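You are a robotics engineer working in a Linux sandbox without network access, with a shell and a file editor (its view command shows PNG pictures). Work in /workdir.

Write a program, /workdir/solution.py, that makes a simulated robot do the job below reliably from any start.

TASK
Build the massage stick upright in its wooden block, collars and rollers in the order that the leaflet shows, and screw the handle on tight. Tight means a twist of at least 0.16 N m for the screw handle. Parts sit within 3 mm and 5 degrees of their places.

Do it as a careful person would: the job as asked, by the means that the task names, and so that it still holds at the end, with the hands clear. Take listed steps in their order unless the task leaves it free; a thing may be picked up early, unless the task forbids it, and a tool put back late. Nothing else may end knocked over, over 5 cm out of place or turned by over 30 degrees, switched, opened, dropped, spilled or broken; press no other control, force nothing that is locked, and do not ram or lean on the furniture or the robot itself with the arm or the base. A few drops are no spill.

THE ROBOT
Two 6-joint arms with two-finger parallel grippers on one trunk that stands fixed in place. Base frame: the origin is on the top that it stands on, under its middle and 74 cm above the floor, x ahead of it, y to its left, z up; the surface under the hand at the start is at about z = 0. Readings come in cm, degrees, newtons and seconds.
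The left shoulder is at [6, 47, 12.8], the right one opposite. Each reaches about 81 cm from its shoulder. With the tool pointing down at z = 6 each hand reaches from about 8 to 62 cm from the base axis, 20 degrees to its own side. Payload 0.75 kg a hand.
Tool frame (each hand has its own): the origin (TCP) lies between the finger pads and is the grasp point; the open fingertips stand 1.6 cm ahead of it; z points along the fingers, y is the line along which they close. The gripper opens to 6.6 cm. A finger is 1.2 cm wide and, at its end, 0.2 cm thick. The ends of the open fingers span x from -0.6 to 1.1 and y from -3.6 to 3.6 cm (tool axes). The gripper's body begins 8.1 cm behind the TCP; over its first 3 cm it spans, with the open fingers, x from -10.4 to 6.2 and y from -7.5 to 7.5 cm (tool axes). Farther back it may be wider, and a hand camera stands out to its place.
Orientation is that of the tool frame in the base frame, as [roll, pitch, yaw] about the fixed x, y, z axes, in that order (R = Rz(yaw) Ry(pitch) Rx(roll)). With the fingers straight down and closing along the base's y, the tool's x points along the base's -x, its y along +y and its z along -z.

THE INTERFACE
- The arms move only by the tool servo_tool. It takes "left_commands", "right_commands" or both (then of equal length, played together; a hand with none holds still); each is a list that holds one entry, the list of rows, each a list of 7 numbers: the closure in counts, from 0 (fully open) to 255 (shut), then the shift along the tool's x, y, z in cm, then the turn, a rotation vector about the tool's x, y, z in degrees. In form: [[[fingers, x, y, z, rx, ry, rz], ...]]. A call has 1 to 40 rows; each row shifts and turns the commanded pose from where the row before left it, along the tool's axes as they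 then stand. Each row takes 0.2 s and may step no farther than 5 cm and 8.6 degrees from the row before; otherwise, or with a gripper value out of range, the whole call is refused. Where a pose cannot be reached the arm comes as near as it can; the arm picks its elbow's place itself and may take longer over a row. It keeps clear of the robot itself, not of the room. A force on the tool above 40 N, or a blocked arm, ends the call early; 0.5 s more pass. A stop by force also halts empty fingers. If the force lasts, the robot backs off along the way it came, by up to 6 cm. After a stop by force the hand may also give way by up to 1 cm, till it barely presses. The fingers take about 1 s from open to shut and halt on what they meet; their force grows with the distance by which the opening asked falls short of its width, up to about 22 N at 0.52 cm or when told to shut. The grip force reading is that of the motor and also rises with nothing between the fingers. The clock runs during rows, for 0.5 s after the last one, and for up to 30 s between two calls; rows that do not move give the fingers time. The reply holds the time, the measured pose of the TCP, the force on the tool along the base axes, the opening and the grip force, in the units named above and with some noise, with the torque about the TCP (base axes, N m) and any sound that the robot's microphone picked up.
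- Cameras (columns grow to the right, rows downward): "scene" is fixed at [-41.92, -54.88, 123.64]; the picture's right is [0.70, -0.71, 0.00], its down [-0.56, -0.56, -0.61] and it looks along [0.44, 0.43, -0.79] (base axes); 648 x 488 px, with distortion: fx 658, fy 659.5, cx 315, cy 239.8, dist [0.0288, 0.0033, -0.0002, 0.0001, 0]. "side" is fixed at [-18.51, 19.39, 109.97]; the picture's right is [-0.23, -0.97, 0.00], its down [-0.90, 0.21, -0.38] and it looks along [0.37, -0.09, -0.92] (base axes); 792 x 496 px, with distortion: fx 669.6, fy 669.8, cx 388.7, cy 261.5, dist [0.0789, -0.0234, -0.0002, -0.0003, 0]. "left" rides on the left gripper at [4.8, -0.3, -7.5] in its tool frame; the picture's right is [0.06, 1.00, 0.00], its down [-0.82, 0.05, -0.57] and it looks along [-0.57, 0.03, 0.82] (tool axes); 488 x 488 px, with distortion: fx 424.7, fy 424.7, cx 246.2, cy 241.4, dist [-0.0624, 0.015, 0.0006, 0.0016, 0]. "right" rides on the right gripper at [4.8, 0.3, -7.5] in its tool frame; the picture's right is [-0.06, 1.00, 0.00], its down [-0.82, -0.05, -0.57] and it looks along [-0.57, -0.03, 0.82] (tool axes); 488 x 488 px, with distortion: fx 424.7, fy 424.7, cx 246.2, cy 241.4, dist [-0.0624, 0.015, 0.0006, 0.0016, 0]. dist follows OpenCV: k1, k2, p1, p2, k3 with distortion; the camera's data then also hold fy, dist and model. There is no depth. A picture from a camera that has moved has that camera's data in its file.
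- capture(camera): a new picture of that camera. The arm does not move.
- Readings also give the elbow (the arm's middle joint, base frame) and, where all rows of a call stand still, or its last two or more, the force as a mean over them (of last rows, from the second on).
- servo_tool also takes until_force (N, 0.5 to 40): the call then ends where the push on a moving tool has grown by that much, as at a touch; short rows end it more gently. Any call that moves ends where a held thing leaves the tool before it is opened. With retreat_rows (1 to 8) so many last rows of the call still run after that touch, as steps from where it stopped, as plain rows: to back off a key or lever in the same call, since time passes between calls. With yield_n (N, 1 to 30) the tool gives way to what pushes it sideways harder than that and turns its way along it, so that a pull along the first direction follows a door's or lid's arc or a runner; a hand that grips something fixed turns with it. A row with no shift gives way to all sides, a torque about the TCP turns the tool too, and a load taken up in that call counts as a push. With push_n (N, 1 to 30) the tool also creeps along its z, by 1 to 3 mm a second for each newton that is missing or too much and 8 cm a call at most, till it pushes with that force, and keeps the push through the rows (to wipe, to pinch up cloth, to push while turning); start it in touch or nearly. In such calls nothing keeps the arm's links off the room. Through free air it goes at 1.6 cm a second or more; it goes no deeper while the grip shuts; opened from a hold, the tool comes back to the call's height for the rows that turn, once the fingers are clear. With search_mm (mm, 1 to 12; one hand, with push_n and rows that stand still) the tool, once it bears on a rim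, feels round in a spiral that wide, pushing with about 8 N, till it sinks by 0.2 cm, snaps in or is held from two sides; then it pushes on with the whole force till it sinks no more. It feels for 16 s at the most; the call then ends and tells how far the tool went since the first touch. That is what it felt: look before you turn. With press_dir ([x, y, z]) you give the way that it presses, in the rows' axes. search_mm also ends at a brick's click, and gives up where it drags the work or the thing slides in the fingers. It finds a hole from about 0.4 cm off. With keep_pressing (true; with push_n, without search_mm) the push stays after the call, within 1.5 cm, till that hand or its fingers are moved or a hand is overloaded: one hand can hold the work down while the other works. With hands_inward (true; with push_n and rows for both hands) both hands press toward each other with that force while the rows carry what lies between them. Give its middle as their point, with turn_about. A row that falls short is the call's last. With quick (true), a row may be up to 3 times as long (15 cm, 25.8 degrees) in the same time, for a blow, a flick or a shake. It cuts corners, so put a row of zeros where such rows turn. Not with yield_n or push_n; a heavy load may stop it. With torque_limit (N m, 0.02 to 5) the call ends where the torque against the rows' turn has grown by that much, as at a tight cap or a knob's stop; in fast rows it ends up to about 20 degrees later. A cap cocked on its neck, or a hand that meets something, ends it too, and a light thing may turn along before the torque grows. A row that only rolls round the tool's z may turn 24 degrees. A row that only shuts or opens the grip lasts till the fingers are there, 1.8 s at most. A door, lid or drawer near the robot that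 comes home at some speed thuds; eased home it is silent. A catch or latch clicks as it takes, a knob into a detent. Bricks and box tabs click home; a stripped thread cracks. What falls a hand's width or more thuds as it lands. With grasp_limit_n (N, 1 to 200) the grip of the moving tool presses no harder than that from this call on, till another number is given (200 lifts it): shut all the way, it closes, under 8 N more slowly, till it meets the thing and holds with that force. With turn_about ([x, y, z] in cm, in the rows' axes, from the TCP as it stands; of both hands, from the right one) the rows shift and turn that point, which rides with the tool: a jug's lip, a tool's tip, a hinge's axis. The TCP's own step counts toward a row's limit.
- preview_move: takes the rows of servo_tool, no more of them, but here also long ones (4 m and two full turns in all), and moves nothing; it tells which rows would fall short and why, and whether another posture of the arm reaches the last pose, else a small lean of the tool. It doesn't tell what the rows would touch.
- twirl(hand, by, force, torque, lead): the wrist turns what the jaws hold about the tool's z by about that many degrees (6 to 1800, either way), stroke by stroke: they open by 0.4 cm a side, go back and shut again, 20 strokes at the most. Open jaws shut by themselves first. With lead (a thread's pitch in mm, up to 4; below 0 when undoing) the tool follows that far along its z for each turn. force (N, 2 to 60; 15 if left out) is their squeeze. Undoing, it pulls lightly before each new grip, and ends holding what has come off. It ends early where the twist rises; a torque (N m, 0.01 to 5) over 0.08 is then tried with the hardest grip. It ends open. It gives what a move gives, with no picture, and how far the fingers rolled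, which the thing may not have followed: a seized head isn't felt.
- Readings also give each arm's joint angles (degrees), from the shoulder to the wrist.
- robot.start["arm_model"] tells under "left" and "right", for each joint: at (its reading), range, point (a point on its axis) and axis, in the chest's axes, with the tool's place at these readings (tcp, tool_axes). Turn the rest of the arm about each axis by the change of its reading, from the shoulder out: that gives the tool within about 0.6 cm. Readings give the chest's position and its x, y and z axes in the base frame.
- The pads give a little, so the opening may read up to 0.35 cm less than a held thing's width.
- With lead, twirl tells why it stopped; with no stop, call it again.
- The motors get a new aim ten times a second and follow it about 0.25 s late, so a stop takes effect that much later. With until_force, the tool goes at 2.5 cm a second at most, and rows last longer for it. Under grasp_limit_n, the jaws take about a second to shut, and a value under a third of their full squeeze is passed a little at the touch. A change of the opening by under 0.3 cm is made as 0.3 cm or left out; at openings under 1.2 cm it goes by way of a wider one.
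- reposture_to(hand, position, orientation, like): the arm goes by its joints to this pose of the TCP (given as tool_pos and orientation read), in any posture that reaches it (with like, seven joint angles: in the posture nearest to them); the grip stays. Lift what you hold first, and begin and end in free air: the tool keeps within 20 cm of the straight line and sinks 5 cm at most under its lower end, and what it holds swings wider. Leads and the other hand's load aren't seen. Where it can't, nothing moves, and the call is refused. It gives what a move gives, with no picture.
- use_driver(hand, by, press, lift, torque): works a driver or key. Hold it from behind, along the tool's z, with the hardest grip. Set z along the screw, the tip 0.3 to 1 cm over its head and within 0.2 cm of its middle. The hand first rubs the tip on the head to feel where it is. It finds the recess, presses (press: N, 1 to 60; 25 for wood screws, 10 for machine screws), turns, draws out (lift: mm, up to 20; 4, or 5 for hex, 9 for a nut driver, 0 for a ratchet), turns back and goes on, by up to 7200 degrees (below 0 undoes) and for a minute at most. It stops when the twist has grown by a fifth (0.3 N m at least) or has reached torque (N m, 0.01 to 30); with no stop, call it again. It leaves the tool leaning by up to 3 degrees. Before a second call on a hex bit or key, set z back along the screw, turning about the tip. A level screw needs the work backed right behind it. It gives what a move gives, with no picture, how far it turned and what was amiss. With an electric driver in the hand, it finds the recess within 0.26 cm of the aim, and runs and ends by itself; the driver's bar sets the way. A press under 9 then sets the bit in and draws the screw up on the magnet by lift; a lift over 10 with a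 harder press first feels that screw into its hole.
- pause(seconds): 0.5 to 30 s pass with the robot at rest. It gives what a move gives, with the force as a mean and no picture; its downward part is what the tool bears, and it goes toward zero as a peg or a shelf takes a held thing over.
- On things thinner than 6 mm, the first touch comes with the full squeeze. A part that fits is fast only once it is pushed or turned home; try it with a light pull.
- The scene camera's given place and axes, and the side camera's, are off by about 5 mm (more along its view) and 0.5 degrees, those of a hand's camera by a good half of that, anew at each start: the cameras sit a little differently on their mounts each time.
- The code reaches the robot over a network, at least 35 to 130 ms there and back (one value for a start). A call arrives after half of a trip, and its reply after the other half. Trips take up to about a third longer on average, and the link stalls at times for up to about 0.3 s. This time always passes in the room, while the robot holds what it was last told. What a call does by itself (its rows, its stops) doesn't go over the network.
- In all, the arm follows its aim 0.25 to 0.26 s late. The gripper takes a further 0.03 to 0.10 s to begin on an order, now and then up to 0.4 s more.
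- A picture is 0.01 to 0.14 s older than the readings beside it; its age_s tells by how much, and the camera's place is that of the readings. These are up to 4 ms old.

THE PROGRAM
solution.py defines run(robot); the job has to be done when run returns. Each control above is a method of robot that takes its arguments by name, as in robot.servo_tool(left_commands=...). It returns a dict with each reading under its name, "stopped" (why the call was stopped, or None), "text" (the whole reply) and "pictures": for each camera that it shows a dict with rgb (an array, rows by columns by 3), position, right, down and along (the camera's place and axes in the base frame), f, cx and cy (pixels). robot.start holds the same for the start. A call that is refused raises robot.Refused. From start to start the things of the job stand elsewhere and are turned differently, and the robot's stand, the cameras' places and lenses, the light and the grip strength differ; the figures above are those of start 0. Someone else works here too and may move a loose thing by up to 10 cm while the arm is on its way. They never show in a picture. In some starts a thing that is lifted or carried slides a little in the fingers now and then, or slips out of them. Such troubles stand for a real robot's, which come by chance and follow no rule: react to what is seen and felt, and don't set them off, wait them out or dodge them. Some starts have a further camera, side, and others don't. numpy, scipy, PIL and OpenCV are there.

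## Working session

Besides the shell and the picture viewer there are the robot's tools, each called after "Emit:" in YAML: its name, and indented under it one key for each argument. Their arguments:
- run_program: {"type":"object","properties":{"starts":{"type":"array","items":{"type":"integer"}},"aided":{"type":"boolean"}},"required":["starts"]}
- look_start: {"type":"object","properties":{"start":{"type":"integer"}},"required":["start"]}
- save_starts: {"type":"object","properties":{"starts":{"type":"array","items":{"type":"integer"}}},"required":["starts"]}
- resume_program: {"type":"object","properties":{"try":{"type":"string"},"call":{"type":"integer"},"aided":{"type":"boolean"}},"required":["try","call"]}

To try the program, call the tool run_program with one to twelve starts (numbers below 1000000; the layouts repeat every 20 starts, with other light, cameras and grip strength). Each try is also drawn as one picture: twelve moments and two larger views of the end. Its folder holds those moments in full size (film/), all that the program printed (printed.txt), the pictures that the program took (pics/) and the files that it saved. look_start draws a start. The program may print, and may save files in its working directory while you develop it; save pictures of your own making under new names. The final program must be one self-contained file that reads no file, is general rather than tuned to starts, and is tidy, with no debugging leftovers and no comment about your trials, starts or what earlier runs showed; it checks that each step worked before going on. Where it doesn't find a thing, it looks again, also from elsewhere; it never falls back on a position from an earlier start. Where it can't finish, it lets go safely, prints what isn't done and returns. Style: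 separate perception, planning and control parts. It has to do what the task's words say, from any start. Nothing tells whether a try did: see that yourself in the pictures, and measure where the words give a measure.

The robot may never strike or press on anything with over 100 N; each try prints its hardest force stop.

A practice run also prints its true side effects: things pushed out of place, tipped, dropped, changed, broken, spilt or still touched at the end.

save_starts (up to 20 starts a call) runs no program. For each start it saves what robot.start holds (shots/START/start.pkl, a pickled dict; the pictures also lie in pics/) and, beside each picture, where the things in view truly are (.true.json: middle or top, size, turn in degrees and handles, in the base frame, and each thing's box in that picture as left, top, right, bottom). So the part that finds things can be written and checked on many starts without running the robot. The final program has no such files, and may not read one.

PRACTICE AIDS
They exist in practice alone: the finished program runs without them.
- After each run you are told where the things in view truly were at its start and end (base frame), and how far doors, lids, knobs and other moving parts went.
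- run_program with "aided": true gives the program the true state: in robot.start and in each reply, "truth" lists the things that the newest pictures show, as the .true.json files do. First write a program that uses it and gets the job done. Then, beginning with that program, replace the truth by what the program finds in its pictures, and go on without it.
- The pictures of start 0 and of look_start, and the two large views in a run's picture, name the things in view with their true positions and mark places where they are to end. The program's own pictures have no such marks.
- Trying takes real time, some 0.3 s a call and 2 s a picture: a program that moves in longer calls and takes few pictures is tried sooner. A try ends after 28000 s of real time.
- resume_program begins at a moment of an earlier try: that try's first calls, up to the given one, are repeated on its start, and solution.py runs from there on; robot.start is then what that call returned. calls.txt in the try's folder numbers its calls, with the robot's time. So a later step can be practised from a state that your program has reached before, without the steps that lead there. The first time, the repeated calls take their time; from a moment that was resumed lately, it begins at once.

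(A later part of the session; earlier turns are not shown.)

```bash
cd /workdir && cat src/e_task.py
```

```text
# ======================================================================================
# The job
# ======================================================================================

# Where the right hand looks over the table from, as x, y, azimuth and tilt; the left mirrors it.
SURVEY = [(26, -32, 5, 35), (18, -26, -10, 60), (18, -14, 20, 65), (14, -10, 60, 25), (22, -2, 100, 50),
          (26, -12, 140, 20), (9, -6, 120, 35), (9, -26, 150, 30), (12, -18, 200, 10)]
SURVEY_HEIGHT = 36.0


# Twists in N m, as both wrists feel them: the handle begins to bear, is tight if that lasts, is surely tight.
BEARING, LASTING, TIGHT = 0.13, 0.21, 0.32


class Job:
    """The steps of the job. Each one names the step to go on with as soon as it cannot be repeated."""

    def __init__(self, robot):
        link = Link(robot)
        self.arms = [Arm(link, side) for side in ("left", "right")]
        self.scene = Scene([arm.chain.shoulder for arm in self.arms])
        self.planner = Planner(self.scene, self.arms)
        self.step, self.arm = self.survey, self.arms[0]
        self.overview, self.order, self.failed_grasps = [], [], []
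        self.tours = self.line_ups = self.azimuth = 0
        self.threaded = self.tight = False
        self.idle_torques = []

    @property
    def helper(self):
        return self.planner.other(self.arm)

    @property
    def missing(self):
        return self.order[len(self.scene.stack):]

    # ---------------------------------------------------------------- getting about

    def travel(self, arm, goal):
        for _ in range(2):
            arm.sweep(self.planner.path(arm, arm.chain.solve(goal)))
            log('    travel', arm.side, goal[:3, 3], arm.chain.solve(goal).round(), 'miss', arm.miss(goal))  #D
            if norm(arm.miss(goal)) < 3.0:
                return
        raise Setback(f"the {arm.side} arm did not get where it was sent")

    def park(self, arm):
        posture = np.array([-30 * np.sign(arm.chain.shoulder[1]), -22, 85, 0, 100, 0.0])
        if np.abs(arm.posture - posture).max() > 8:
            self.travel(arm, arm.chain.tool(posture))

    # ---------------------------------------------------------------- looking

    def look(self, arm):
        picture = arm.picture()
        view = arm.view(picture)
        parts = self.scene.take_in(view)
        arm.calibration.note(arm.read_at(picture), view, parts)
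        return view

    def tour(self):
        """Pictures of the whole table, taken from above everything on it, from other places each time."""
        pictures, shift = [], (0, 3, -2, 6)[self.tours % 4]
        self.tours += 1
        for arm in self.arms:
            self.park(self.planner.other(arm))
            side = -np.sign(arm.chain.shoulder[1])
            for x, y, azimuth, tilt in SURVEY:
                height = SURVEY_HEIGHT + 2 * bool(arm.load)
                self.travel(arm, pose([x + shift, side * y, height], hand_axes(side * (azimuth + 3 * shift), tilt)))
                pictures.append((arm, arm.picture()))
        return pictures

    def calibrate(self, pictures):
        for arm in self.arms:
            own = [picture for taker, picture in pictures if taker is arm]
            arm.wood = wood_colour(own)
            views = [arm.view(picture) for picture in own]
            arm.calibration.set_tips(views[0].rays(find_fingertips(views)) @ views[0].frame[:3, :3])
            for picture in own:
                view = arm.view(picture)
                arm.calibration.note(arm.read_at(picture), view, find_parts(view, RINGS, 0.15))
        calibrate([arm.calibration for arm in self.arms], (0, 4, 2.5, 1.2))

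    def map_out(self, pictures):
        scene, views = self.scene, [arm.view(picture) for arm, picture in pictures]
        leaflet = find_leaflet(views, grid(range(10, 60, 3), range(-51, 52, 3), range(120, 241, 10)))
        if leaflet is None:
            raise Setback("the leaflet is not in sight")
        spots = grid(np.arange(-5, 50, 0.8), np.arange(-45, 45, 0.8), [0])
        foot = find_foot(views, spots[distance(scene.fixtures + easel(leaflet), spots) > 3], scene.stack_top)
        if foot is None:
            raise Setback("the block is not in sight")
        scene.foot, scene.plate, scene.leaflet = foot, find_plate(views, foot), leaflet
        scene.stud, scene.parts = foot.centre * FLAT + STUD_TOP * UP, []
        for view in views:
            scene.take_in(view)
        self.overview = views
        check_scene(scene)  #D

    def survey(self):
        for arm in self.arms:
            arm.rise(SURVEY_HEIGHT)
        pictures = self.tour()
        self.calibrate(pictures)
        self.map_out(pictures)
        self.order, self.step = self.read_order(), self.thread
        log('ORDER', ''.join(k[0] for k in self.order))  #D

    def read_order(self):
        """Reads the leaflet's panels, and goes closer to those that have not been seen well."""
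        scene, views, eyes = self.scene, list(self.overview), []
        for _ in range(12):
            place = scene.leaflet
            rollers = [read_roller(views, place, middle) for middle in ROLLER_PANELS]
            wanted = [DISC] if disc_merit(views, place) < 0.35 else ROLLER_PANELS[[not kind for kind in rollers]]
            if not len(wanted):
                return ["collar"] + rollers + ["collar", "handle"]
            point, azimuths = page_points(place, wanted[:1]), place[2] + np.arange(140, 221, 20)
            lookouts = [(arm, tool) for arm in sorted(self.arms, key=lambda arm: norm(arm.chain.shoulder - point[0]))
                        for tool in self.planner.lookouts(arm, point, (36,), (35, 55), azimuths)
                        if all(norm(tool[:3, 3] - eye) > 3 for eye in eyes)]
            for arm, tool in lookouts[:1]:
                eyes.append(tool[:3, 3])
                self.travel(arm, tool)
                views.append(self.look(arm))
                better = find_leaflet(views, place + grid(range(-4, 5, 2), range(-12, 13, 2), (-6, 0, 6)))
                scene.leaflet = place if better is None else better
        raise Setback("the leaflet could not be read")

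    def watch(self, arm, point, length, dip):
        """Views of a point from up to three sides, each taken only when it is asked for."""
        away, eyes = heading(point - arm.chain.shoulder), []
        for tool in self.planner.lookouts(arm, [point], (length,), (dip,), away + np.arange(-80, 81, 10)):
            eye = carry(tool, arm.calibration.mount[:3, 3])
            if len(eyes) < 3 and all(norm(eye - other) > 5 for other in eyes):
                eyes.append(eye)
                self.travel(arm, tool)
                yield self.look(arm)

    # ---------------------------------------------------------------- taking a part

    def pick(self, arm, part, grasp):
        self.failed_grasps.append(grasp)
        self.travel(arm, backed(grasp, APPROACH))
        for standoff in (APPROACH, 3.0):
            arm.settle(backed(grasp, standoff), 0.15 * standoff)
            view = self.look(arm)
            fit = fit_part(view, part, () if part.upright else UP)
            centre = view.on_level(unit(fit.centre - view.position), part.centre[2])
            log('    pick', fit, centre - part.centre)  #D
            if fit.quality < 0.6 or norm(centre - part.centre) > 1.2 or norm(fit.centre - centre) > 1.5:
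                self.scene.parts = [other for other in self.scene.parts if other is not part]
                next(self.watch(arm, part.centre, 38, 75), None)
                raise Setback(f"the {part.kind} is no longer where it was")
            grasp = shifted(pivoted(grasp, swing(part.axis, fit.axis), part.centre), centre - part.centre)
            part = Part(part.kind, centre, fit.axis)
            if not self.planner.ranked(arm, [[backed(grasp, 3.0), grasp]], without=part, least=0.0, spare=1.0):
                raise Setback(f"there is no room to take the {part.kind} that way")
        arm.closure = closure_for(opening(part.kind))
        arm.creep(grasp, grasp[:3, 2], 0.7)
        arm.grip(SHUT)
        log('    grip', arm.reading('grip_width'))  #D
        if not arm.grips(part.kind):
            arm.grip(0)
            arm.line(backed(arm.tool, APPROACH))
            self.look(arm)
            raise Setback(f"the fingers missed the {part.kind}")
        self.failed_grasps.pop()
        self.scene.parts = [other for other in self.scene.parts if norm(other.centre - part.centre) > 2.0]
        arm.load = as_load(part, arm.tool)
        arm.load.centre[1], arm.load.axis = 0.0, unit(arm.load.axis * [1, 0, 1])
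        arm.line(shifted(arm.tool, 6 * UP))

    def put_down(self, arm):
        tool = next(self.planner.set_downs(arm, arm.load), None)
        if tool is None:
            raise Setback(f"there is no room to put the {arm.load.kind} down")
        self.travel(arm, shifted(tool, 6 * UP))
        arm.settle(shifted(tool, 2.5 * UP), 0.5)
        arm.creep(tool, -UP, 0.5)
        part = arm.load.moved(tool)
        self.scene.parts.append(Part(part.kind, part.centre, UP if part.upright else unit(part.axis * FLAT)))
        self.release(arm)
        self.look(arm)

    @staticmethod
    def release(arm):
        arm.grip(0)
        arm.load = None
        arm.line(backed(arm.tool, APPROACH))

    def untried(self, grasp):
        return all(np.abs((grasp - other) * [5, 5, 5, 1]).max() > 1.2 for other in self.failed_grasps)

    def fetch(self, kind):
        """Gets a part of that kind into a hand that can mount it. One that lies badly is laid better first."""
        if not any(part.kind == kind for part in self.scene.parts):
            self.map_out(self.tour())
        for _ in range(2):
            for _, arm, part, grasp in self.planner.fetchings(kind):
                if self.untried(grasp):
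                    log('  fetch', arm.side, part, _)  #D
                    self.pick(arm, part, grasp)
                    return arm
            for arm in self.arms:
                self.park(arm)
        ways = [(merit, arm, part, grasp) for arm in self.arms for part in self.scene.parts if part.kind == kind
                for merit, grasp in self.planner.grasps(arm, part, for_mounting=False) if self.untried(grasp)]
        if not ways:
            self.failed_grasps = []
            raise Setback(f"no {kind} is in sight and in reach")
        _, arm, part, grasp = max(ways, key=lambda way: way[0])
        self.pick(arm, part, grasp)
        self.put_down(arm)
        raise Setback(f"the {kind} had to be laid elsewhere")

    def take_next(self):
        """Gets the next part into a hand. One that has failed to go on a few times is taken afresh."""
        if self.helper.load:
            self.put_down(self.helper)
        if self.arm.load and (self.line_ups >= 3 or not self.planner.mountings(self.arm, self.arm.load)):
            self.put_down(self.arm)
        if not self.arm.load:
            self.arm, self.line_ups = self.fetch(self.missing[0]), 0

    # ---------------------------------------------------------------- the rings

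    def check_load(self, picture):
        """Measures where the load sits in the fingers."""
        arm, view = self.arm, self.arm.view(picture, past_load=False)
        load = arm.load.moved(view.tool)
        fit = fit_part(view, load, basis(load.axis).T[:2] if load.kind == "handle" else ())
        log('    load', fit.moved(np.linalg.inv(view.tool)), 'was', arm.load.centre, truth_error(fit))  #D
        if fit.quality < 0.5 or not arm.grips(load.kind):
            raise Setback(f"the {load.kind} does not sit well in the fingers")
        arm.load = fit.moved(np.linalg.inv(view.tool))

    def sight_stud(self):
        """Looks straight down the rod and notes where its tip is."""
        arm, scene = self.arm, self.scene
        self.travel(arm, self.planner.above_stud(arm, self.azimuth))
        for _ in range(3):
            arm.settle(self.planner.above_stud(arm, self.azimuth), 0.6)
            picture = arm.picture()
            self.check_load(picture)
            view = arm.view(picture)
            stud = find_stud(view, scene.stud)
            if stud is None:
                break
            lean = (stud - scene.foot.centre) * FLAT
            shift = unit(lean) * max(norm(lean) - 0.7, 0)
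            scene.stud, scene.foot, scene.plate = stud, scene.foot.moved(pose(shift)), shifted(scene.plate, shift)
            if norm((stud - view.position) * FLAT) < 0.7:
                return
        self.map_out(self.tour())
        raise Setback("the rod's tip is not in sight")

    def line_up(self):
        """Brings the load just over the rod's tip, from above, so that the joints lag as they will lower down."""
        arm, planner = self.arm, self.planner
        mountings = planner.mountings(arm, arm.load)
        if not mountings:
            raise Setback("the rod is out of reach")
        self.azimuth = mountings[3 * self.line_ups % len(mountings)][1]
        self.line_ups += 1
        self.sight_stud()
        arm.settle(planner.over_rod(arm.load, self.azimuth, STUD_TOP + 3.0), 0.6)
        arm.creep(planner.over_rod(arm.load, self.azimuth, STUD_TOP + 1.4), -UP, 0.5, 2.0)
        self.check_load(arm.picture())
        arm.creep(planner.over_rod(arm.load, self.azimuth, STUD_TOP + 0.6), -UP, 0.3)
        goal = planner.over_rod(arm.load, self.azimuth, max(arm.load.moved(arm.tool).mouth[2], STUD_TOP + 0.4))
        arm.settle(goal, 0.1 if arm.load.kind == "handle" else 0.18, 8)

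    def thread(self):
        """Lowers the next ring over the rod's tip and lets it slide down."""
        self.take_next()
        arm, scene, kind = self.arm, self.scene, self.missing[0]
        self.threaded = False
        try:
            self.line_up()
            height = max(scene.stack_top + 0.5, STUD_TOP - 4)
            height += arm.creep(self.planner.over_rod(arm.load, self.azimuth, height), -scene.rod_axis, 0.5)
            if height > STUD_TOP - 0.9:
                arm.settle(shifted(arm.tool, 3 * UP), 0.5)
                raise Setback(f"the {kind} did not go onto the rod")
            self.threaded = arm.grips(kind)
        except Setback:
            if arm.grips(kind):
                raise
        self.step = self.confirm
        self.release(arm)

    def confirm(self):
        """Checks that the ring that left the hand lies on the stack, or at least went down the rod and nowhere else."""
        scene, kind = self.scene, self.missing[0]
        calibrate([arm.calibration for arm in self.arms], (1.0,))
        place = Part(kind, scene.on_rod(scene.stack_top + HALF[kind]), scene.rod_axis)
        if not any(lies_on_stack(view, place) for view in self.watch(self.arm, place.centre, 28, 40)):
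            self.map_out(self.tour())
            if not self.threaded or [part.kind for part in scene.parts].count(kind) >= self.missing.count(kind):
                self.step = self.thread
                raise Setback(f"the {kind} is not on the rod")
        scene.stack.append(kind)
        log('ON', kind)  #D
        self.step = self.seat_handle if self.missing == ["handle"] else self.thread

    # ---------------------------------------------------------------- the handle

    def measure_gap(self):
        """The gap under the handle as the helping hand sees it, or None if there is no handle on the rod."""
        top = self.scene.on_rod(STACK_FOOT + sum(2 * HALF[kind] for kind in self.order[:-1]))
        gaps = (handle_gap(view, top) for view in self.watch(self.helper, top + UP, 20, 29))
        return next((gap for gap in gaps if gap is not None), None)

    def hold_rod(self):
        helper = self.helper
        for before, at in self.planner.holds(helper)[:1]:
            self.travel(helper, before)
            helper.settle(before, 0.5)
            view = helper.view(helper.picture())  #D
            log('    foot', fit_part(view, self.scene.foot), self.scene.foot)  #D
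            helper.creep(at, at[:3, 2], 1.2, 2.0)
            helper.grip(SHUT)
        if not helper.grips("foot"):
            raise Setback("the rod could not be held")

    def seat_handle(self):
        """Sets the handle on the stud and starts its thread."""
        self.take_next()
        arm, scene, planner = self.arm, self.scene, self.planner
        self.line_up()
        log('   over', truth_of('screw handle'), truth_of('rod'))  #D
        arm.creep(planner.over_rod(arm.load, self.azimuth, STUD_TOP - 1.5), -scene.rod_axis, 0.25, 0.7)
        handle = arm.load.moved(arm.tool)
        log('   SEATED?', handle.mouth, truth_of('screw handle'), truth_of('rod'))  #D
        try:
            gap = self.measure_gap()
            log('   GAP', gap, truth_of('screw handle'), truth_of('rod'))  #D
            if gap is None or gap > GAP_SEATED + 0.23:
                raise Setback("the handle did not go onto the stud")
        except Setback:
            arm.settle(shifted(arm.tool, 3 * UP), 0.5)
            raise
        scene.stack.append("handle")
        load, arm.load, self.step = arm.load, None, self.screw
        last = planner.stroke(arm, load, self.azimuth)[1]
        arm.arc(planner.over_rod(load, last, handle.mouth[2]), handle.mouth, 4.0)
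        self.hold_rod()
        self.idle_torques.append(self.torques())
        self.release(arm)

    def torques(self):
        """What each of the two wrists feels against the screwing."""
        return np.array([self.arm.reading("wrist_torque")[2], -self.helper.reading("wrist_torque")[2]])

    def twist(self):
        """The twist between the hands, beyond what their wrists feel while the handle runs freely."""
        torques = self.torques()
        twist = np.min(torques - np.median(self.idle_torques or [torques], 0))
        if twist < BEARING:
            self.idle_torques.append(torques)
        log('      twist', torques, twist, self.arm.reading('force'), self.arm.reading('grip_width'), self.helper.reading('grip_width'))  #D
        return twist

    def regrip(self, load, tool):
        """Takes the handle on the rod, near that pose. Gives the handle as it was seen."""
        arm = self.arm
        arm.settle(tool, 0.6)
        view, expected = arm.view(arm.picture()), load.moved(tool)
        handle = fit_part(view, expected, basis(UP).T[:2])
        log('    regrip', handle, handle.centre - expected.centre, truth_of('screw handle'), truth_of('rod'), truth_of('block'))  #D
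        if handle.quality < 0.6 or norm(handle.centre - expected.centre) > 1.5:
            handle = expected
        arm.settle(shifted(tool, handle.centre - expected.centre), 0.25, 2)
        arm.grip(SHUT)
        if not (arm.grips("handle") and self.helper.grips("foot")):
            raise Setback("a hand has lost the stick")
        return handle

    def screw(self):
        """Turns the handle stroke by stroke against the helping hand, in small steps once it bears."""
        arm, planner, load = self.arm, self.planner, TURNING_GRIP
        self.step, self.tight = self.inspect, False
        if not self.helper.grips("foot"):
            self.hold_rod()
        first, last = planner.stroke(arm, load, self.azimuth)
        log('STROKE', first, last)  #D
        mouth, twists, small_steps, turned = self.scene.on_rod(STUD_TOP - 0.6), [0.0], 0, 0.0
        self.travel(arm, backed(planner.over_rod(load, first, mouth[2]), APPROACH))
        while turned < 1.6 * THREAD and not self.tight:
            mouth = self.regrip(load, planner.over_rod(load, first, mouth[2])).mouth
            azimuth = first
            while azimuth > last + 4 and not self.tight:
                aim, guard = (azimuth - 3, {}) if small_steps else (last, {"torque_limit": LASTING})
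                pace = 7.0 if turned < 0.8 * THREAD else 3.5
                bears = arm.arc(planner.over_rod(load, aim, mouth[2]), mouth, pace, **guard)
                twists.append(self.twist())
                self.tight = not bears and (twists[-1] > TIGHT or min(twists[-7:]) > LASTING)
                small_steps = 8 if bears or twists[-1] > BEARING else max(small_steps - 1, 0)
                reached = aim + (heading(arm.tool[:3, 2]) - aim + 180) % 360 - 180
                turned, azimuth = turned + max(azimuth - reached, 10), reached
                if turned > 1.6 * THREAD:
                    break
            arm.grip(closure_for(opening("handle")))
            if not self.tight:
                arm.expect_free(arm.arc(planner.over_rod(load, first, mouth[2]), mouth, 8.0))
        log('TURNED', turned, self.tight)  #D
        self.release(arm)
        self.release(self.helper)

    def inspect(self):
        """Checks that the handle is tight and all the way down."""
        gap = self.measure_gap()
        log('GAP', gap, truth_of('screw handle'), truth_of('rod'))  #D
        if gap is None:
            self.scene.stack.pop()
            self.step = self.seat_handle
            raise Setback("the handle has come off")
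        if not self.tight or gap > GAP_HOME + 0.35:
            self.step = self.screw
            raise Setback("the handle is not screwed home")
        self.step = None

    # ---------------------------------------------------------------- the whole

    def free_hands(self):
        """Opens a hand that has lost its load, and takes the hands off the stick."""
        for arm in (self.arm, self.helper):
            if arm.load and not arm.grips(arm.load.kind):
                arm.load = None
                arm.grip(0)
            elif arm.closure and not arm.load:
                self.release(arm)

    def build(self):
        setbacks = {}
        while self.step:
            try:
                self.step()
            except Setback as setback:
                log('SETBACK', setback)  #D
                stage = len(self.missing)
                setbacks[stage] = setbacks.get(stage, 0) + 1
                if setbacks[stage] > (9 if self.order else 3):
                    raise
                with suppress(Setback):
                    self.free_hands()

    def withdraw(self):
        """Lays down what the hands still hold and takes them clear."""
        with suppress(Setback):
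            self.free_hands()
        for arm in self.arms:
            with suppress(Setback):
                if arm.load:
                    self.put_down(arm)
                self.park(arm)


def run(robot):
    job = Job(robot)
    try:
        job.build()
        print("The stick is built and its handle is tight.")
    except Setback as setback:
        print(f"Not done: {setback}. On the rod: {', '.join(job.scene.stack) or 'nothing'}. The handle is not tight.")
    job.withdraw()
```

```bash
cd /workdir && cat src/c_planning.py src/d_control.py
```

```text
# ======================================================================================
# Planning
# ======================================================================================

# Balls (x, y, z, radius) in the tool frame: one finger from its inner face, and the rest of the hand.
FINGER_BALLS = np.array([(0.5, 0.15, 0.9, 0.55), (0.3, 0.4, -0.6, 0.9), (0.1, 0.8, -2.4, 1.4), (0, 1.1, -4.6, 2.0)])
HAND_BALLS = np.array([(-8.9, 0, -11.6, 3.0), (-5.5, 0, -12.5, 2.2), (4.9, 0, -8, 1.6), (-1, 0, -12, 3.2),
                       (-0.7, 0, -16, 3.5), (0, 0, -20, 4.5)] + [(-0.5, y, -8.3, 2.2) for y in (-5.5, -2, 2, 5.5)])
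PAD = np.array([0.3, 0.0, 0.6])
APPROACH = 9.0
# The handle in the frame of the hand that turns it.
TURNING_GRIP = Part("handle", PAD + hand_axes(0, 60)[2], hand_axes(0, 60)[2])


def from_segment(points, a, b):
    along = np.clip(np.sum((points - a) * (b - a), -1) / np.maximum(norm(b - a) ** 2, 1e-9), 0, 1)
    return norm(points - a - along[..., None] * (b - a))


def capsule(a, b, radius):
    return lambda points: from_segment(points, np.asarray(a, float), np.asarray(b, float)) - radius


def outside(gaps):
    return norm(np.maximum(gaps, 0)) + np.minimum(gaps.max(-1), 0)


def drum(centre, radius, top):
    return lambda points: outside(np.stack([norm((points - centre) * FLAT) - radius, points[..., 2] - top], -1))


def box(frame, half):
    return lambda points: outside(np.abs((points - frame[:3, 3]) @ frame[:3, :3]) - half)


def easel(place):
    facing = about(2, place[2])
    middle, top = page_points(place, [(0, PAGE_HEIGHT / 2), (0, PAGE_HEIGHT)])
    return [box(pose(middle, facing @ about(1, -PAGE_LEAN)), (0.6, PAGE_WIDTH / 2, PAGE_HEIGHT / 2)),
            box(pose(place * FLAT - EASEL_DEPTH / 2 * facing[:, 0], facing), (EASEL_DEPTH / 2, PAGE_WIDTH / 2, 0.6)),
            box(pose(top * FLAT - 2 * facing[:, 0], facing), (3.0, PAGE_WIDTH / 2, top[2]))]


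def distance(obstacles, points):
    return np.min([obstacle(points) for obstacle in obstacles], 0)


def opening(kind):
    return 2 * RADIUS[kind] + 2.0


def backed(tool, length):
    return tool @ pose([0.0, 0.0, -length])


class Scene:
    """What is known of the things on the table."""

    def __init__(self, shoulders):
        self.fixtures = [drum(np.zeros(3), 4.8, 6.0), capsule((0, 0, 6), (0, 0, 9), 3.6),
                         capsule((0, 0, 8), (-15, 0, 55), 2.4), capsule((-11, -5, 66), (-11, 5, 66), 8.0)]
        for shoulder in shoulders:
            self.fixtures += [drum(shoulder, 10.6, 0.8), drum(shoulder, 6.3, 9.0), drum(shoulder, 5.0, 16.0),
                              box(pose(shoulder * FLAT - [14, 0, 0]), (6.5, 5.5, 6.5))]
        self.bases = [lathe([(0, 4.8), (5, 4.8), (9, 3.6)], 16)]
        self.bases += [shoulder * FLAT + lathe(profile, 16) for shoulder in shoulders
                       for profile in ([(0, 10.6), (0.8, 10.6)], [(0, 6.3), (9, 6.3), (16, 5)])]
        self.parts, self.stack = [], []
        self.foot = self.plate = self.stud = self.leaflet = None

    @property
    def rod_axis(self):
        return unit(self.stud - self.foot.centre)

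    @property
    def stack_top(self):
        return STACK_FOOT + sum(2 * HALF[kind] for kind in self.stack)

    def on_rod(self, height):
        return self.stud + (height - STUD_TOP) * self.rod_axis

    def stick(self):
        return [capsule(self.foot.centre, self.on_rod(STUD_TOP - 0.6), 1.0),
                capsule(self.foot.centre, self.on_rod(self.stack_top - 1.2), 2.3)]

    def obstacles(self, without=None):
        """Everything to keep clear of, without one part or without the "stick"."""
        found = list(self.fixtures)
        for part in self.parts:
            if not isinstance(without, Part) or norm(part.centre - without.centre) > 1.5:
                reach = max(HALF[part.kind] - 1.2, 0) * part.axis
                found.append(drum(part.centre, RADIUS[part.kind], part.centre[2] + part.rest) if part.upright
                             else capsule(part.centre - reach, part.centre + reach, 2.2))
        if self.foot is not None:
            found += [box(self.plate, (PLATE_HALF, PLATE_HALF, PLATE_TOP)),
                      drum(self.foot.centre, SOCKET_RADIUS, SOCKET_TOP)] + (self.stick() if without != "stick" else [])
        return found + (easel(self.leaflet) if self.leaflet is not None else [])

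    def screen(self, view):
        """The view without the robot's bases, the stick and the leaflet."""
        stick = [np.vstack([self.on_rod(z) + lathe([(0, radius)], 12) for z in heights]) for radius, heights in
                 ((1.9, (SOCKET_TOP, STACK_FOOT)), (2.3, (STACK_FOOT, self.stack_top)), (1.1, (STACK_FOOT, STUD_TOP)))]
        return view.without(self.bases + stick + [page_points(self.leaflet, grid((-0.5, 0.5), (0, 1)) * [PAGE_WIDTH, PAGE_HEIGHT])])

    def take_in(self, view):
        """Drops the parts in whose place the view shows bare wood, and adds those that it shows."""
        def gone(part):
            return share([view], "wood", part.centre + lathe([(0, 1.0)], 8)).mean() > 0.54

        self.parts = [part for part in self.parts if not gone(part)]
        seen = find_parts(self.screen(view))
        for part in sorted(seen, key=lambda part: part.quality):
            level = PLATE_TOP * (np.abs(carry(np.linalg.inv(self.plate), part.centre)[:2]).max() < PLATE_HALF)
            part = Part(part.kind, view.on_level(unit(part.centre - view.position), level + part.rest),
                        part.axis, part.quality)
            rivals = [other for other in self.parts if norm(other.centre - part.centre) < 2.8]
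            if distance(self.fixtures, part.centre + 1.5 * UP) > 0 and all(r.quality < part.quality + 0.15 for r in rivals):
                self.parts = [other for other in self.parts if other not in rivals] + [part]
        return seen


class Planner:
    """Chooses postures and paths for an arm. An arm has a chain, a calibration, a posture and a load."""

    def __init__(self, scene, arms):
        self.scene, self.arms = scene, arms
        self.random = np.random.default_rng(0)

    @staticmethod
    def balls(arm, q, load, width=OPEN):
        """The centres and radii of balls that cover the hand, its load and the arm, for each posture."""
        local = [HAND_BALLS] + [(FINGER_BALLS + [0, width / 2, 0, 0]) * [1, side, 1, 1] for side in (-1, 1)]
        if load is not None:
            reach = max(HALF[load.kind] - 1.2, 0)
            local += [[np.r_[load.centre + t * load.axis, RADIUS[load.kind] + 0.3] for t in np.linspace(-reach, reach, 4)]]
        local = np.vstack(local)
        elbow, wrist, tool, _ = arm.chain.links(q)
        links = [elbow + t * (wrist - elbow) for t in (0, 0.17, 0.34, 0.5, 0.67, 0.84)]
        links += [elbow + t * (arm.chain.shoulder - elbow) for t in (0.17, 0.34, 0.5)]
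        hand = local[:, :3] @ np.swapaxes(tool[:, :3, :3], 1, 2) + tool[:, None, :3, 3]
        return np.hstack([hand, np.stack(links, 1)]), np.r_[local[:, 3], 6, 4.5, 4, 3.5, 3.5, 3.5, 6, 5, 4]

    def surroundings(self, arm, without=None):
        other = self.other(arm)
        centres, radii = self.balls(other, other.posture[None], other.load)
        return self.scene.obstacles(without) + [lambda points: (norm(points[..., None, :] - centres[0]) - radii).min(-1)]

    def other(self, arm):
        return self.arms[1 - self.arms.index(arm)]

    def clearance(self, arm, q, load=None, without=None, floor=None):
        """The least gap between the arm and anything else, for each posture."""
        part = without if isinstance(without, Part) else load
        centres, radii = self.balls(arm, q, load, opening(part.kind) if part else OPEN)
        gaps = distance(self.surroundings(arm, without), centres) - radii
        if floor is not None:
            gaps[:, :-3] = np.minimum(gaps, centres[..., 2] - radii - floor)[:, :-3]
        elbow, wrist = centres[:, -9], centres[:, 5]
        upper_arm = from_segment(centres[:, :-9], arm.chain.shoulder, elbow[:, None]) - radii[:-9] - 2.5
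        forearm = 2 * (from_segment(centres[:, 0], elbow, wrist) - 5.8)
        return np.min([gaps.min(1), upper_arm.min(1), forearm], 0)

    def ranked(self, arm, options, load=None, without=None, least=0.4, spare=4.0):
        """Of the options (lists of tool poses), those the arm can take up, as (merit, option), the best first."""
        fit = []
        for option in options:
            q = np.array([arm.chain.solve(tool) for tool in option])
            slack = arm.chain.slack(arm.calibration.read(q))
            if slack > spare and np.abs(np.diff(q, axis=0)).max(initial=0) < 100:
                gap = self.clearance(arm, q, load, without).min()
                if gap > least:
                    effort = np.abs(q[0] - arm.posture).max() / 400 + np.abs(q[:, 3]).max() / 300
                    fit.append((1.5 * np.sqrt(min(gap, 4.0)) + min(slack, 24) / 12 - effort, option))
        return sorted(fit, key=lambda entry: -entry[0])

    def path(self, arm, goal):
        """The corners of a free path in joint space, found in a roadmap whose edges are checked on demand."""
        chain, start = arm.chain, arm.posture
        floor = 0.0 if self.scene.foot is not None and self.scene.leaflet is not None else STUD_TOP
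        levers = np.radians([40, 45, 35, 15, 18, 6])
        ends = np.array([start, goal])
        end_gaps = self.clearance(arm, ends, arm.load, floor=floor) - 0.3

        def free(q):
            wanted = np.minimum(3.0, (end_gaps + 0.15 * norm((q[:, None] - ends) * levers)).min(1))
            ahead = chain.tool(q)[:, 0, 3]
            return (self.clearance(arm, q, arm.load, floor=floor) > wanted) & (ahead < 52) & (ahead > -14)

        lifted = [chain.solve(shifted(chain.tool(q), rise * UP)) for q in ends for rise in (4, 9, 16, 26)]
        tucked = [np.r_[q[0], -25, 100, q[3:]] for q in ends]
        between = start + self.random.random((200, 1)) * (goal - start)
        nodes = np.vstack([lifted, tucked, between + self.random.normal(size=(200, 6)) * [22, 22, 25, 15, 18, 25]])
        nodes = np.vstack([ends, nodes[free(nodes) & [chain.slack(q) > 8 for q in nodes]]])
        cost = norm((nodes[:, None] - nodes) * levers) + 3.0
        while True:
            before = dijkstra(cost, indices=0, return_predecessors=True)[1]
            if before[1] < 0:
                raise Setback("there is no free way for the arm")
            route = [1]
            while route[0]:
                route.insert(0, before[route[0]])
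            for a, b in zip(route, route[1:]):
                if not free(np.linspace(nodes[a], nodes[b], int(cost[a, b] / 1.5))).all():
                    cost[a, b] = cost[b, a] = 0
                    break
            else:
                return nodes[route]

    def lookouts(self, arm, points, ranges, dips, azimuths=range(0, 360, 15)):
        """Tool poses from which the hand's camera has the points in plain sight, the best first."""
        target, obstacles, options = np.mean(points, 0), self.surroundings(arm), []
        for length, dip, azimuth in grid(ranges, dips, azimuths):
            axes = about(2, azimuth - 90) @ about(0, -90 - dip)
            eye = target - length * axes[:, 2]
            sights = np.linspace(eye + 0 * np.asarray(points), points + 5 * unit(eye - points), 14)
            if distance(obstacles, sights).min() > 0.5:
                cameras = [pose(eye, axes @ about(2, roll)) for roll in (0, 180)]
                options += [[camera @ np.linalg.inv(arm.calibration.mount)] for camera in cameras]
        return [option[0] for _, option in self.ranked(arm, options, arm.load, least=3.0)]

    def grasps(self, arm, part, for_mounting=True):
        """Ways to take a part, as (merit, pose). For mounting, the camera gets to look down its axis."""
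        if part.upright:
            angles = grid(range(0, 360, 10), (36, 26) if for_mounting else (30, 0, -30))
        else:
            sides = (0,) if for_mounting and part.kind == "handle" else (0, 180)
            angles = [(heading(part.axis) + side + skew, tilt) for side in sides for skew in (0, -9, 9)
                      for tilt in ((-30,) if for_mounting else (-30, -15, 0, 15, 30))]
        options = []
        for azimuth, tilt in angles:
            axes = hand_axes(azimuth, tilt)
            tool = pose(part.centre - (part.kind == "handle") * part.axis - axes @ PAD, axes)
            low = carry(tool, FINGER[:2])[:, 2].min() - (part.centre[2] - part.rest)
            tool = backed(tool, max(0.3 - low, 0) / -axes[2, 2])
            options.append([backed(tool, APPROACH), backed(tool, 3.0), shifted(tool, 5 * UP), tool])
        found = [(merit - (0 if part.upright else 8 * abs(option[-1][:3, 1] @ part.axis)), option[-1])
                 for merit, option in self.ranked(arm, options, without=part)]
        return sorted(found, key=lambda entry: -entry[0])

    def over_rod(self, load, azimuth, height):
        """The tool pose that holds the load in line with the rod, its mouth at that height."""
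        ahead = unit(UP - load.axis[2] * load.axis)
        axes = swing(UP, self.scene.rod_axis) @ about(2, azimuth) @ [ahead, np.cross(load.axis, ahead), load.axis]
        return pose(self.scene.on_rod(height) - axes @ load.mouth, axes)

    def above_stud(self, arm, azimuth):
        """The tool pose in which the camera looks straight down the rod, past any load."""
        axes = hand_axes(azimuth, 55)
        return pose(self.scene.stud + 14.5 * UP - axes @ arm.calibration.mount[:3, 3], axes)

    def mountings(self, arm, load):
        """Azimuths from which the load can go on the rod, as (merit, azimuth); the handle needs room to turn."""
        options = []
        for azimuth in heading(self.scene.stud - arm.chain.shoulder) + np.arange(-90, 91, 5):
            turns = (0, 20, 40) if load.kind == "handle" else (0,)
            options.append([self.above_stud(arm, azimuth), self.over_rod(load, azimuth, STUD_TOP + 3)]
                           + [self.over_rod(load, azimuth - turn, STUD_TOP - 2) for turn in turns])
        return [(merit, heading(option[0][:3, 2])) for merit, option in self.ranked(arm, options, load, "stick", 1.5)]

    def fetchings(self, kind):
        """The ways to bring a part of that kind straight to the rod, as (merit, arm, part, grasp)."""
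        found = []
        for arm, part in itertools.product(self.arms, [part for part in self.scene.parts if part.kind == kind]):
            best = {}
            for merit, grasp in self.grasps(arm, part):
                tilt = round(grasp[2, 2], 2)
                if tilt not in best:
                    best[tilt] = self.mountings(arm, as_load(part, grasp))[:1]
                found += [(merit + 0.5 * ease, arm, part, grasp) for ease, _ in best[tilt]]
        return sorted(found, key=lambda entry: -entry[0])

    def set_downs(self, arm, load):
        """Tool poses that lay the load on the table where it is easy to fetch."""
        spots = grid(np.arange(8, 38, 3), np.arange(-30, 31, 3), [0])
        room = np.minimum(distance(self.scene.obstacles(), spots), 9) - 0.04 * norm(spots - [24, 0, 0])
        hanging = load.moved(pose(np.zeros(3), hand_axes(0, 0)))
        axis = unit(hanging.axis * (UP if hanging.upright else FLAT))
        level = pose(np.zeros(3), swing(hanging.axis, axis) @ hand_axes(0, 0))
        lying, known = load.moved(level), self.scene.parts
        for spot in spots[np.argsort(-room)[:40:2]]:
            start = shifted(level, spot + lying.rest * UP - lying.centre)
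            tools = [pivoted(start, about(2, turn), spot) for turn in range(0, 360, 30)]
            for _, (_, tool) in self.ranked(arm, [[shifted(tool, 6 * UP), tool] for tool in tools], load, least=1.5):
                self.scene.parts = [load.moved(tool)]
                easy = any(way[0] > 6 for way in self.fetchings(load.kind))
                self.scene.parts = known
                if easy:
                    yield tool

    def stroke(self, arm, load, azimuth):
        """The widest range of azimuths round the given one through which the hand can turn the handle."""
        def end(step):
            reached = azimuth
            while abs(reached - azimuth) < 100 and self.ranked(
                    arm, [[self.over_rod(load, a, STUD_TOP - 1) for a in (reached, reached + 2 * step)]],
                    without="stick", least=2.0):
                reached += step
            return reached

        first, last = end(4), end(-4)
        spare = max(first - last - 100, 0) / 2
        return first - spare, last + spare

    def holds(self, arm):
        """Ways to hold the rod's own handle from the side, each as a pose before it and the pose at it."""
        options = []
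        for azimuth, tilt in grid(range(0, 360, 10), (-75, -62)):
            tool = backed(pose(self.scene.foot.centre - 0.4 * UP, hand_axes(azimuth, tilt)), 0.2)
            options.append([backed(tool, 7.0), tool])
        return [option for _, option in self.ranked(arm, options, without="stick", least=0.3)]


def as_load(part, tool):
    """The part in the tool's frame; a ring's axis is taken to point to the camera's side."""
    load = part.moved(np.linalg.inv(tool))
    if load.kind != "handle" and load.axis @ [1, 0, -1] < 0:
        load.axis = -load.axis
    return load


# ======================================================================================
# Control
# ======================================================================================

SHUT = 255


def closure_for(width):
    return round(SHUT * (1 - width / OPEN))


def camera_pose(picture):
    axes = np.column_stack([picture[name] for name in ("right", "down", "along")])
    return pose(picture["position"], Rotation.from_matrix(axes).as_matrix())


class Link:
    """The robot and its newest readings."""

    def __init__(self, robot):
        self.robot, self.reply = robot, robot.start

    def move(self, **arguments):
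        try:
            self.reply = self.robot.servo_tool(**arguments)
        except self.robot.Refused as refusal:
            raise Setback(f"a move was refused: {refusal}") from refusal
        return self.reply["stopped"]


class Arm:
    """One arm, moved by where its tool truly is. Every move is told as a step from the measured pose."""

    def __init__(self, link, side):
        self.link, self.side = link, side
        self.chain = Chain(link.reply["arm_model"][side], link.reply["chest position"])
        self.calibration = Calibration(self.chain, np.linalg.inv(self.measured) @ camera_pose(self.picture()))
        self.closure, self.load, self.wood = 0, None, None

    def reading(self, name):
        return np.array(self.link.reply[f"{self.side}_{name}"], float)

    @property
    def measured(self):
        return pose(self.reading("tool_pos"), Rotation.from_euler("xyz", self.reading("orientation"), True).as_matrix())

    @property
    def posture(self):
        return self.calibration.true(self.chain.solve(self.measured))

    @property
    def tool(self):
        return self.chain.tool(self.posture)

    def picture(self):
        return self.link.robot.capture(camera=self.side)["pictures"][self.side]

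    def read_at(self, picture):
        return self.chain.solve(camera_pose(picture) @ np.linalg.inv(self.calibration.nominal))

    def view(self, picture, past_load=True):
        view = View(picture, self.calibration.camera(self.read_at(picture)), self.wood)
        view.tool = view.frame @ np.linalg.inv(self.calibration.mount)
        for finger in fingers(self.reading("grip_width") + 0.1 * (self.closure == SHUT)):
            view.hide(carry(view.tool, finger))
        if self.load and past_load:
            load = self.load.moved(view.tool)
            view.hide(carry(pose(load.centre, basis(load.axis)), np.vstack(SHAPES[load.kind])))
        seen_view(view)  #D
        return view

    def play(self, postures, **options):
        """Runs through the postures, one a row. Gives why the arm was stopped, or None."""
        tools = [self.measured] + list(self.chain.tool(self.calibration.read(np.array(postures))))
        steps = [np.linalg.inv(a) @ b for a, b in zip(tools, tools[1:])]
        rows = [[self.closure] + np.r_[step[:3, 3], rotation_vector(step[:3, :3])].round(3).tolist() for step in steps]
        for first in range(0, len(rows), 40):
            if stopped := self.link.move(**{f"{self.side}_commands": [rows[first:first + 40]]}, **options):
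                return stopped
        return None

    def rows(self, posture_at, step, turn):
        """Postures along a way from 0 to 1, so close that no row shifts or turns the tool too far."""
        count = 1
        while True:
            postures = np.array([posture_at(t) for t in np.linspace(0, 1, count + 1)])
            tools = self.chain.tool(postures)
            turns = norm(rotation_vector(np.swapaxes(tools[:-1, :3, :3], 1, 2) @ tools[1:, :3, :3]))
            excess = max(norm(np.diff(tools[:, :3, 3], axis=0)).max() / step, turns.max() / turn)
            if excess <= 1:
                return list(postures[1:])
            count = int(count * excess) + 1

    def sweep(self, corners):
        """Runs through the corners of a path in joint space."""
        postures = [q for a, b in zip(corners, corners[1:]) for q in self.rows(lambda t: a + t * (b - a), 3.0, 7.5)]
        self.expect_free(self.play(postures))

    def rise(self, height):
        """Leans back till the hand is that high."""
        goal = self.posture
        while self.chain.tool(goal)[2, 3] < height and goal[1] > -45:
            goal = goal - [0, 1, 0.3 * np.sign(goal[2] - 50), 0, 0.5 * np.sign(goal[4] - 100), 0]
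        self.sweep([self.posture, goal])

    def straight(self, goal, step):
        start = self.tool
        shift, turn = goal[:3, 3] - start[:3, 3], rotation_vector(goal[:3, :3] @ start[:3, :3].T)
        return self.rows(lambda t: self.chain.solve(pose(start[:3, 3] + t * shift, rotation(t * turn) @ start[:3, :3])),
                         step, 6.0)

    def line(self, goal):
        self.expect_free(self.play(self.straight(goal, 2.0)))

    def arc(self, goal, centre, pace, **options):
        """Swings to the pose round an upright axis through the centre."""
        start = self.tool
        turn = rotation_vector(goal[:3, :3] @ start[:3, :3].T)
        drift = goal[:3, 3] - pivoted(start, rotation(turn), centre)[:3, 3]
        return self.play(self.rows(
            lambda t: self.chain.solve(shifted(pivoted(start, rotation(t * turn), centre), t * drift)), 2.0, pace), **options)

    def expect_free(self, stopped):
        if stopped:
            raise Setback(f"the {self.side} arm was stopped: {stopped}")

    def miss(self, goal):
        return goal[:3, 3] - self.tool[:3, 3]

    def settle(self, goal, tolerance, tries=4):
        """Goes to the pose and steps on by what is missing, as the joints' friction holds the arm back."""
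        for _ in range(tries):
            if norm(self.miss(goal)) < tolerance and norm(rotation_vector(goal[:3, :3].T @ self.tool[:3, :3])) < 2:
                break
            self.line(goal)
            log('      settle', self.miss(goal), self.chain.solve(goal) - self.posture)  #D

    def creep(self, goal, way, step, patience=1.3):
        """Closes in on the pose in short steps along a line. Gives how far short of it the arm was held up."""
        lag, stopped = 0.0, None
        while (left := self.miss(goal) @ way) > 0.08 and lag < patience and not stopped:
            stride, aside = min(step, left + 0.04), self.miss(goal) - left * way
            stopped = self.play(self.straight(shifted(goal, (stride - left) * way - 0.35 * aside), 0.3))
            lag = max(lag + stride - (left - self.miss(goal) @ way), 0)
            log('      creep', self.miss(goal) - (self.miss(goal) @ way) * way, round(self.miss(goal) @ way, 2), 'lag', round(lag, 2), self.reading('force'))  #D
        return left

    def grip(self, closure, **options):
        self.closure = closure
        self.play([self.posture] * 3, **options)
        return self.reading("grip_width")

    def grips(self, kind):
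        return self.closure == SHUT and -0.7 < self.reading("grip_width") - 2 * RADIUS[kind] < 0.25
```

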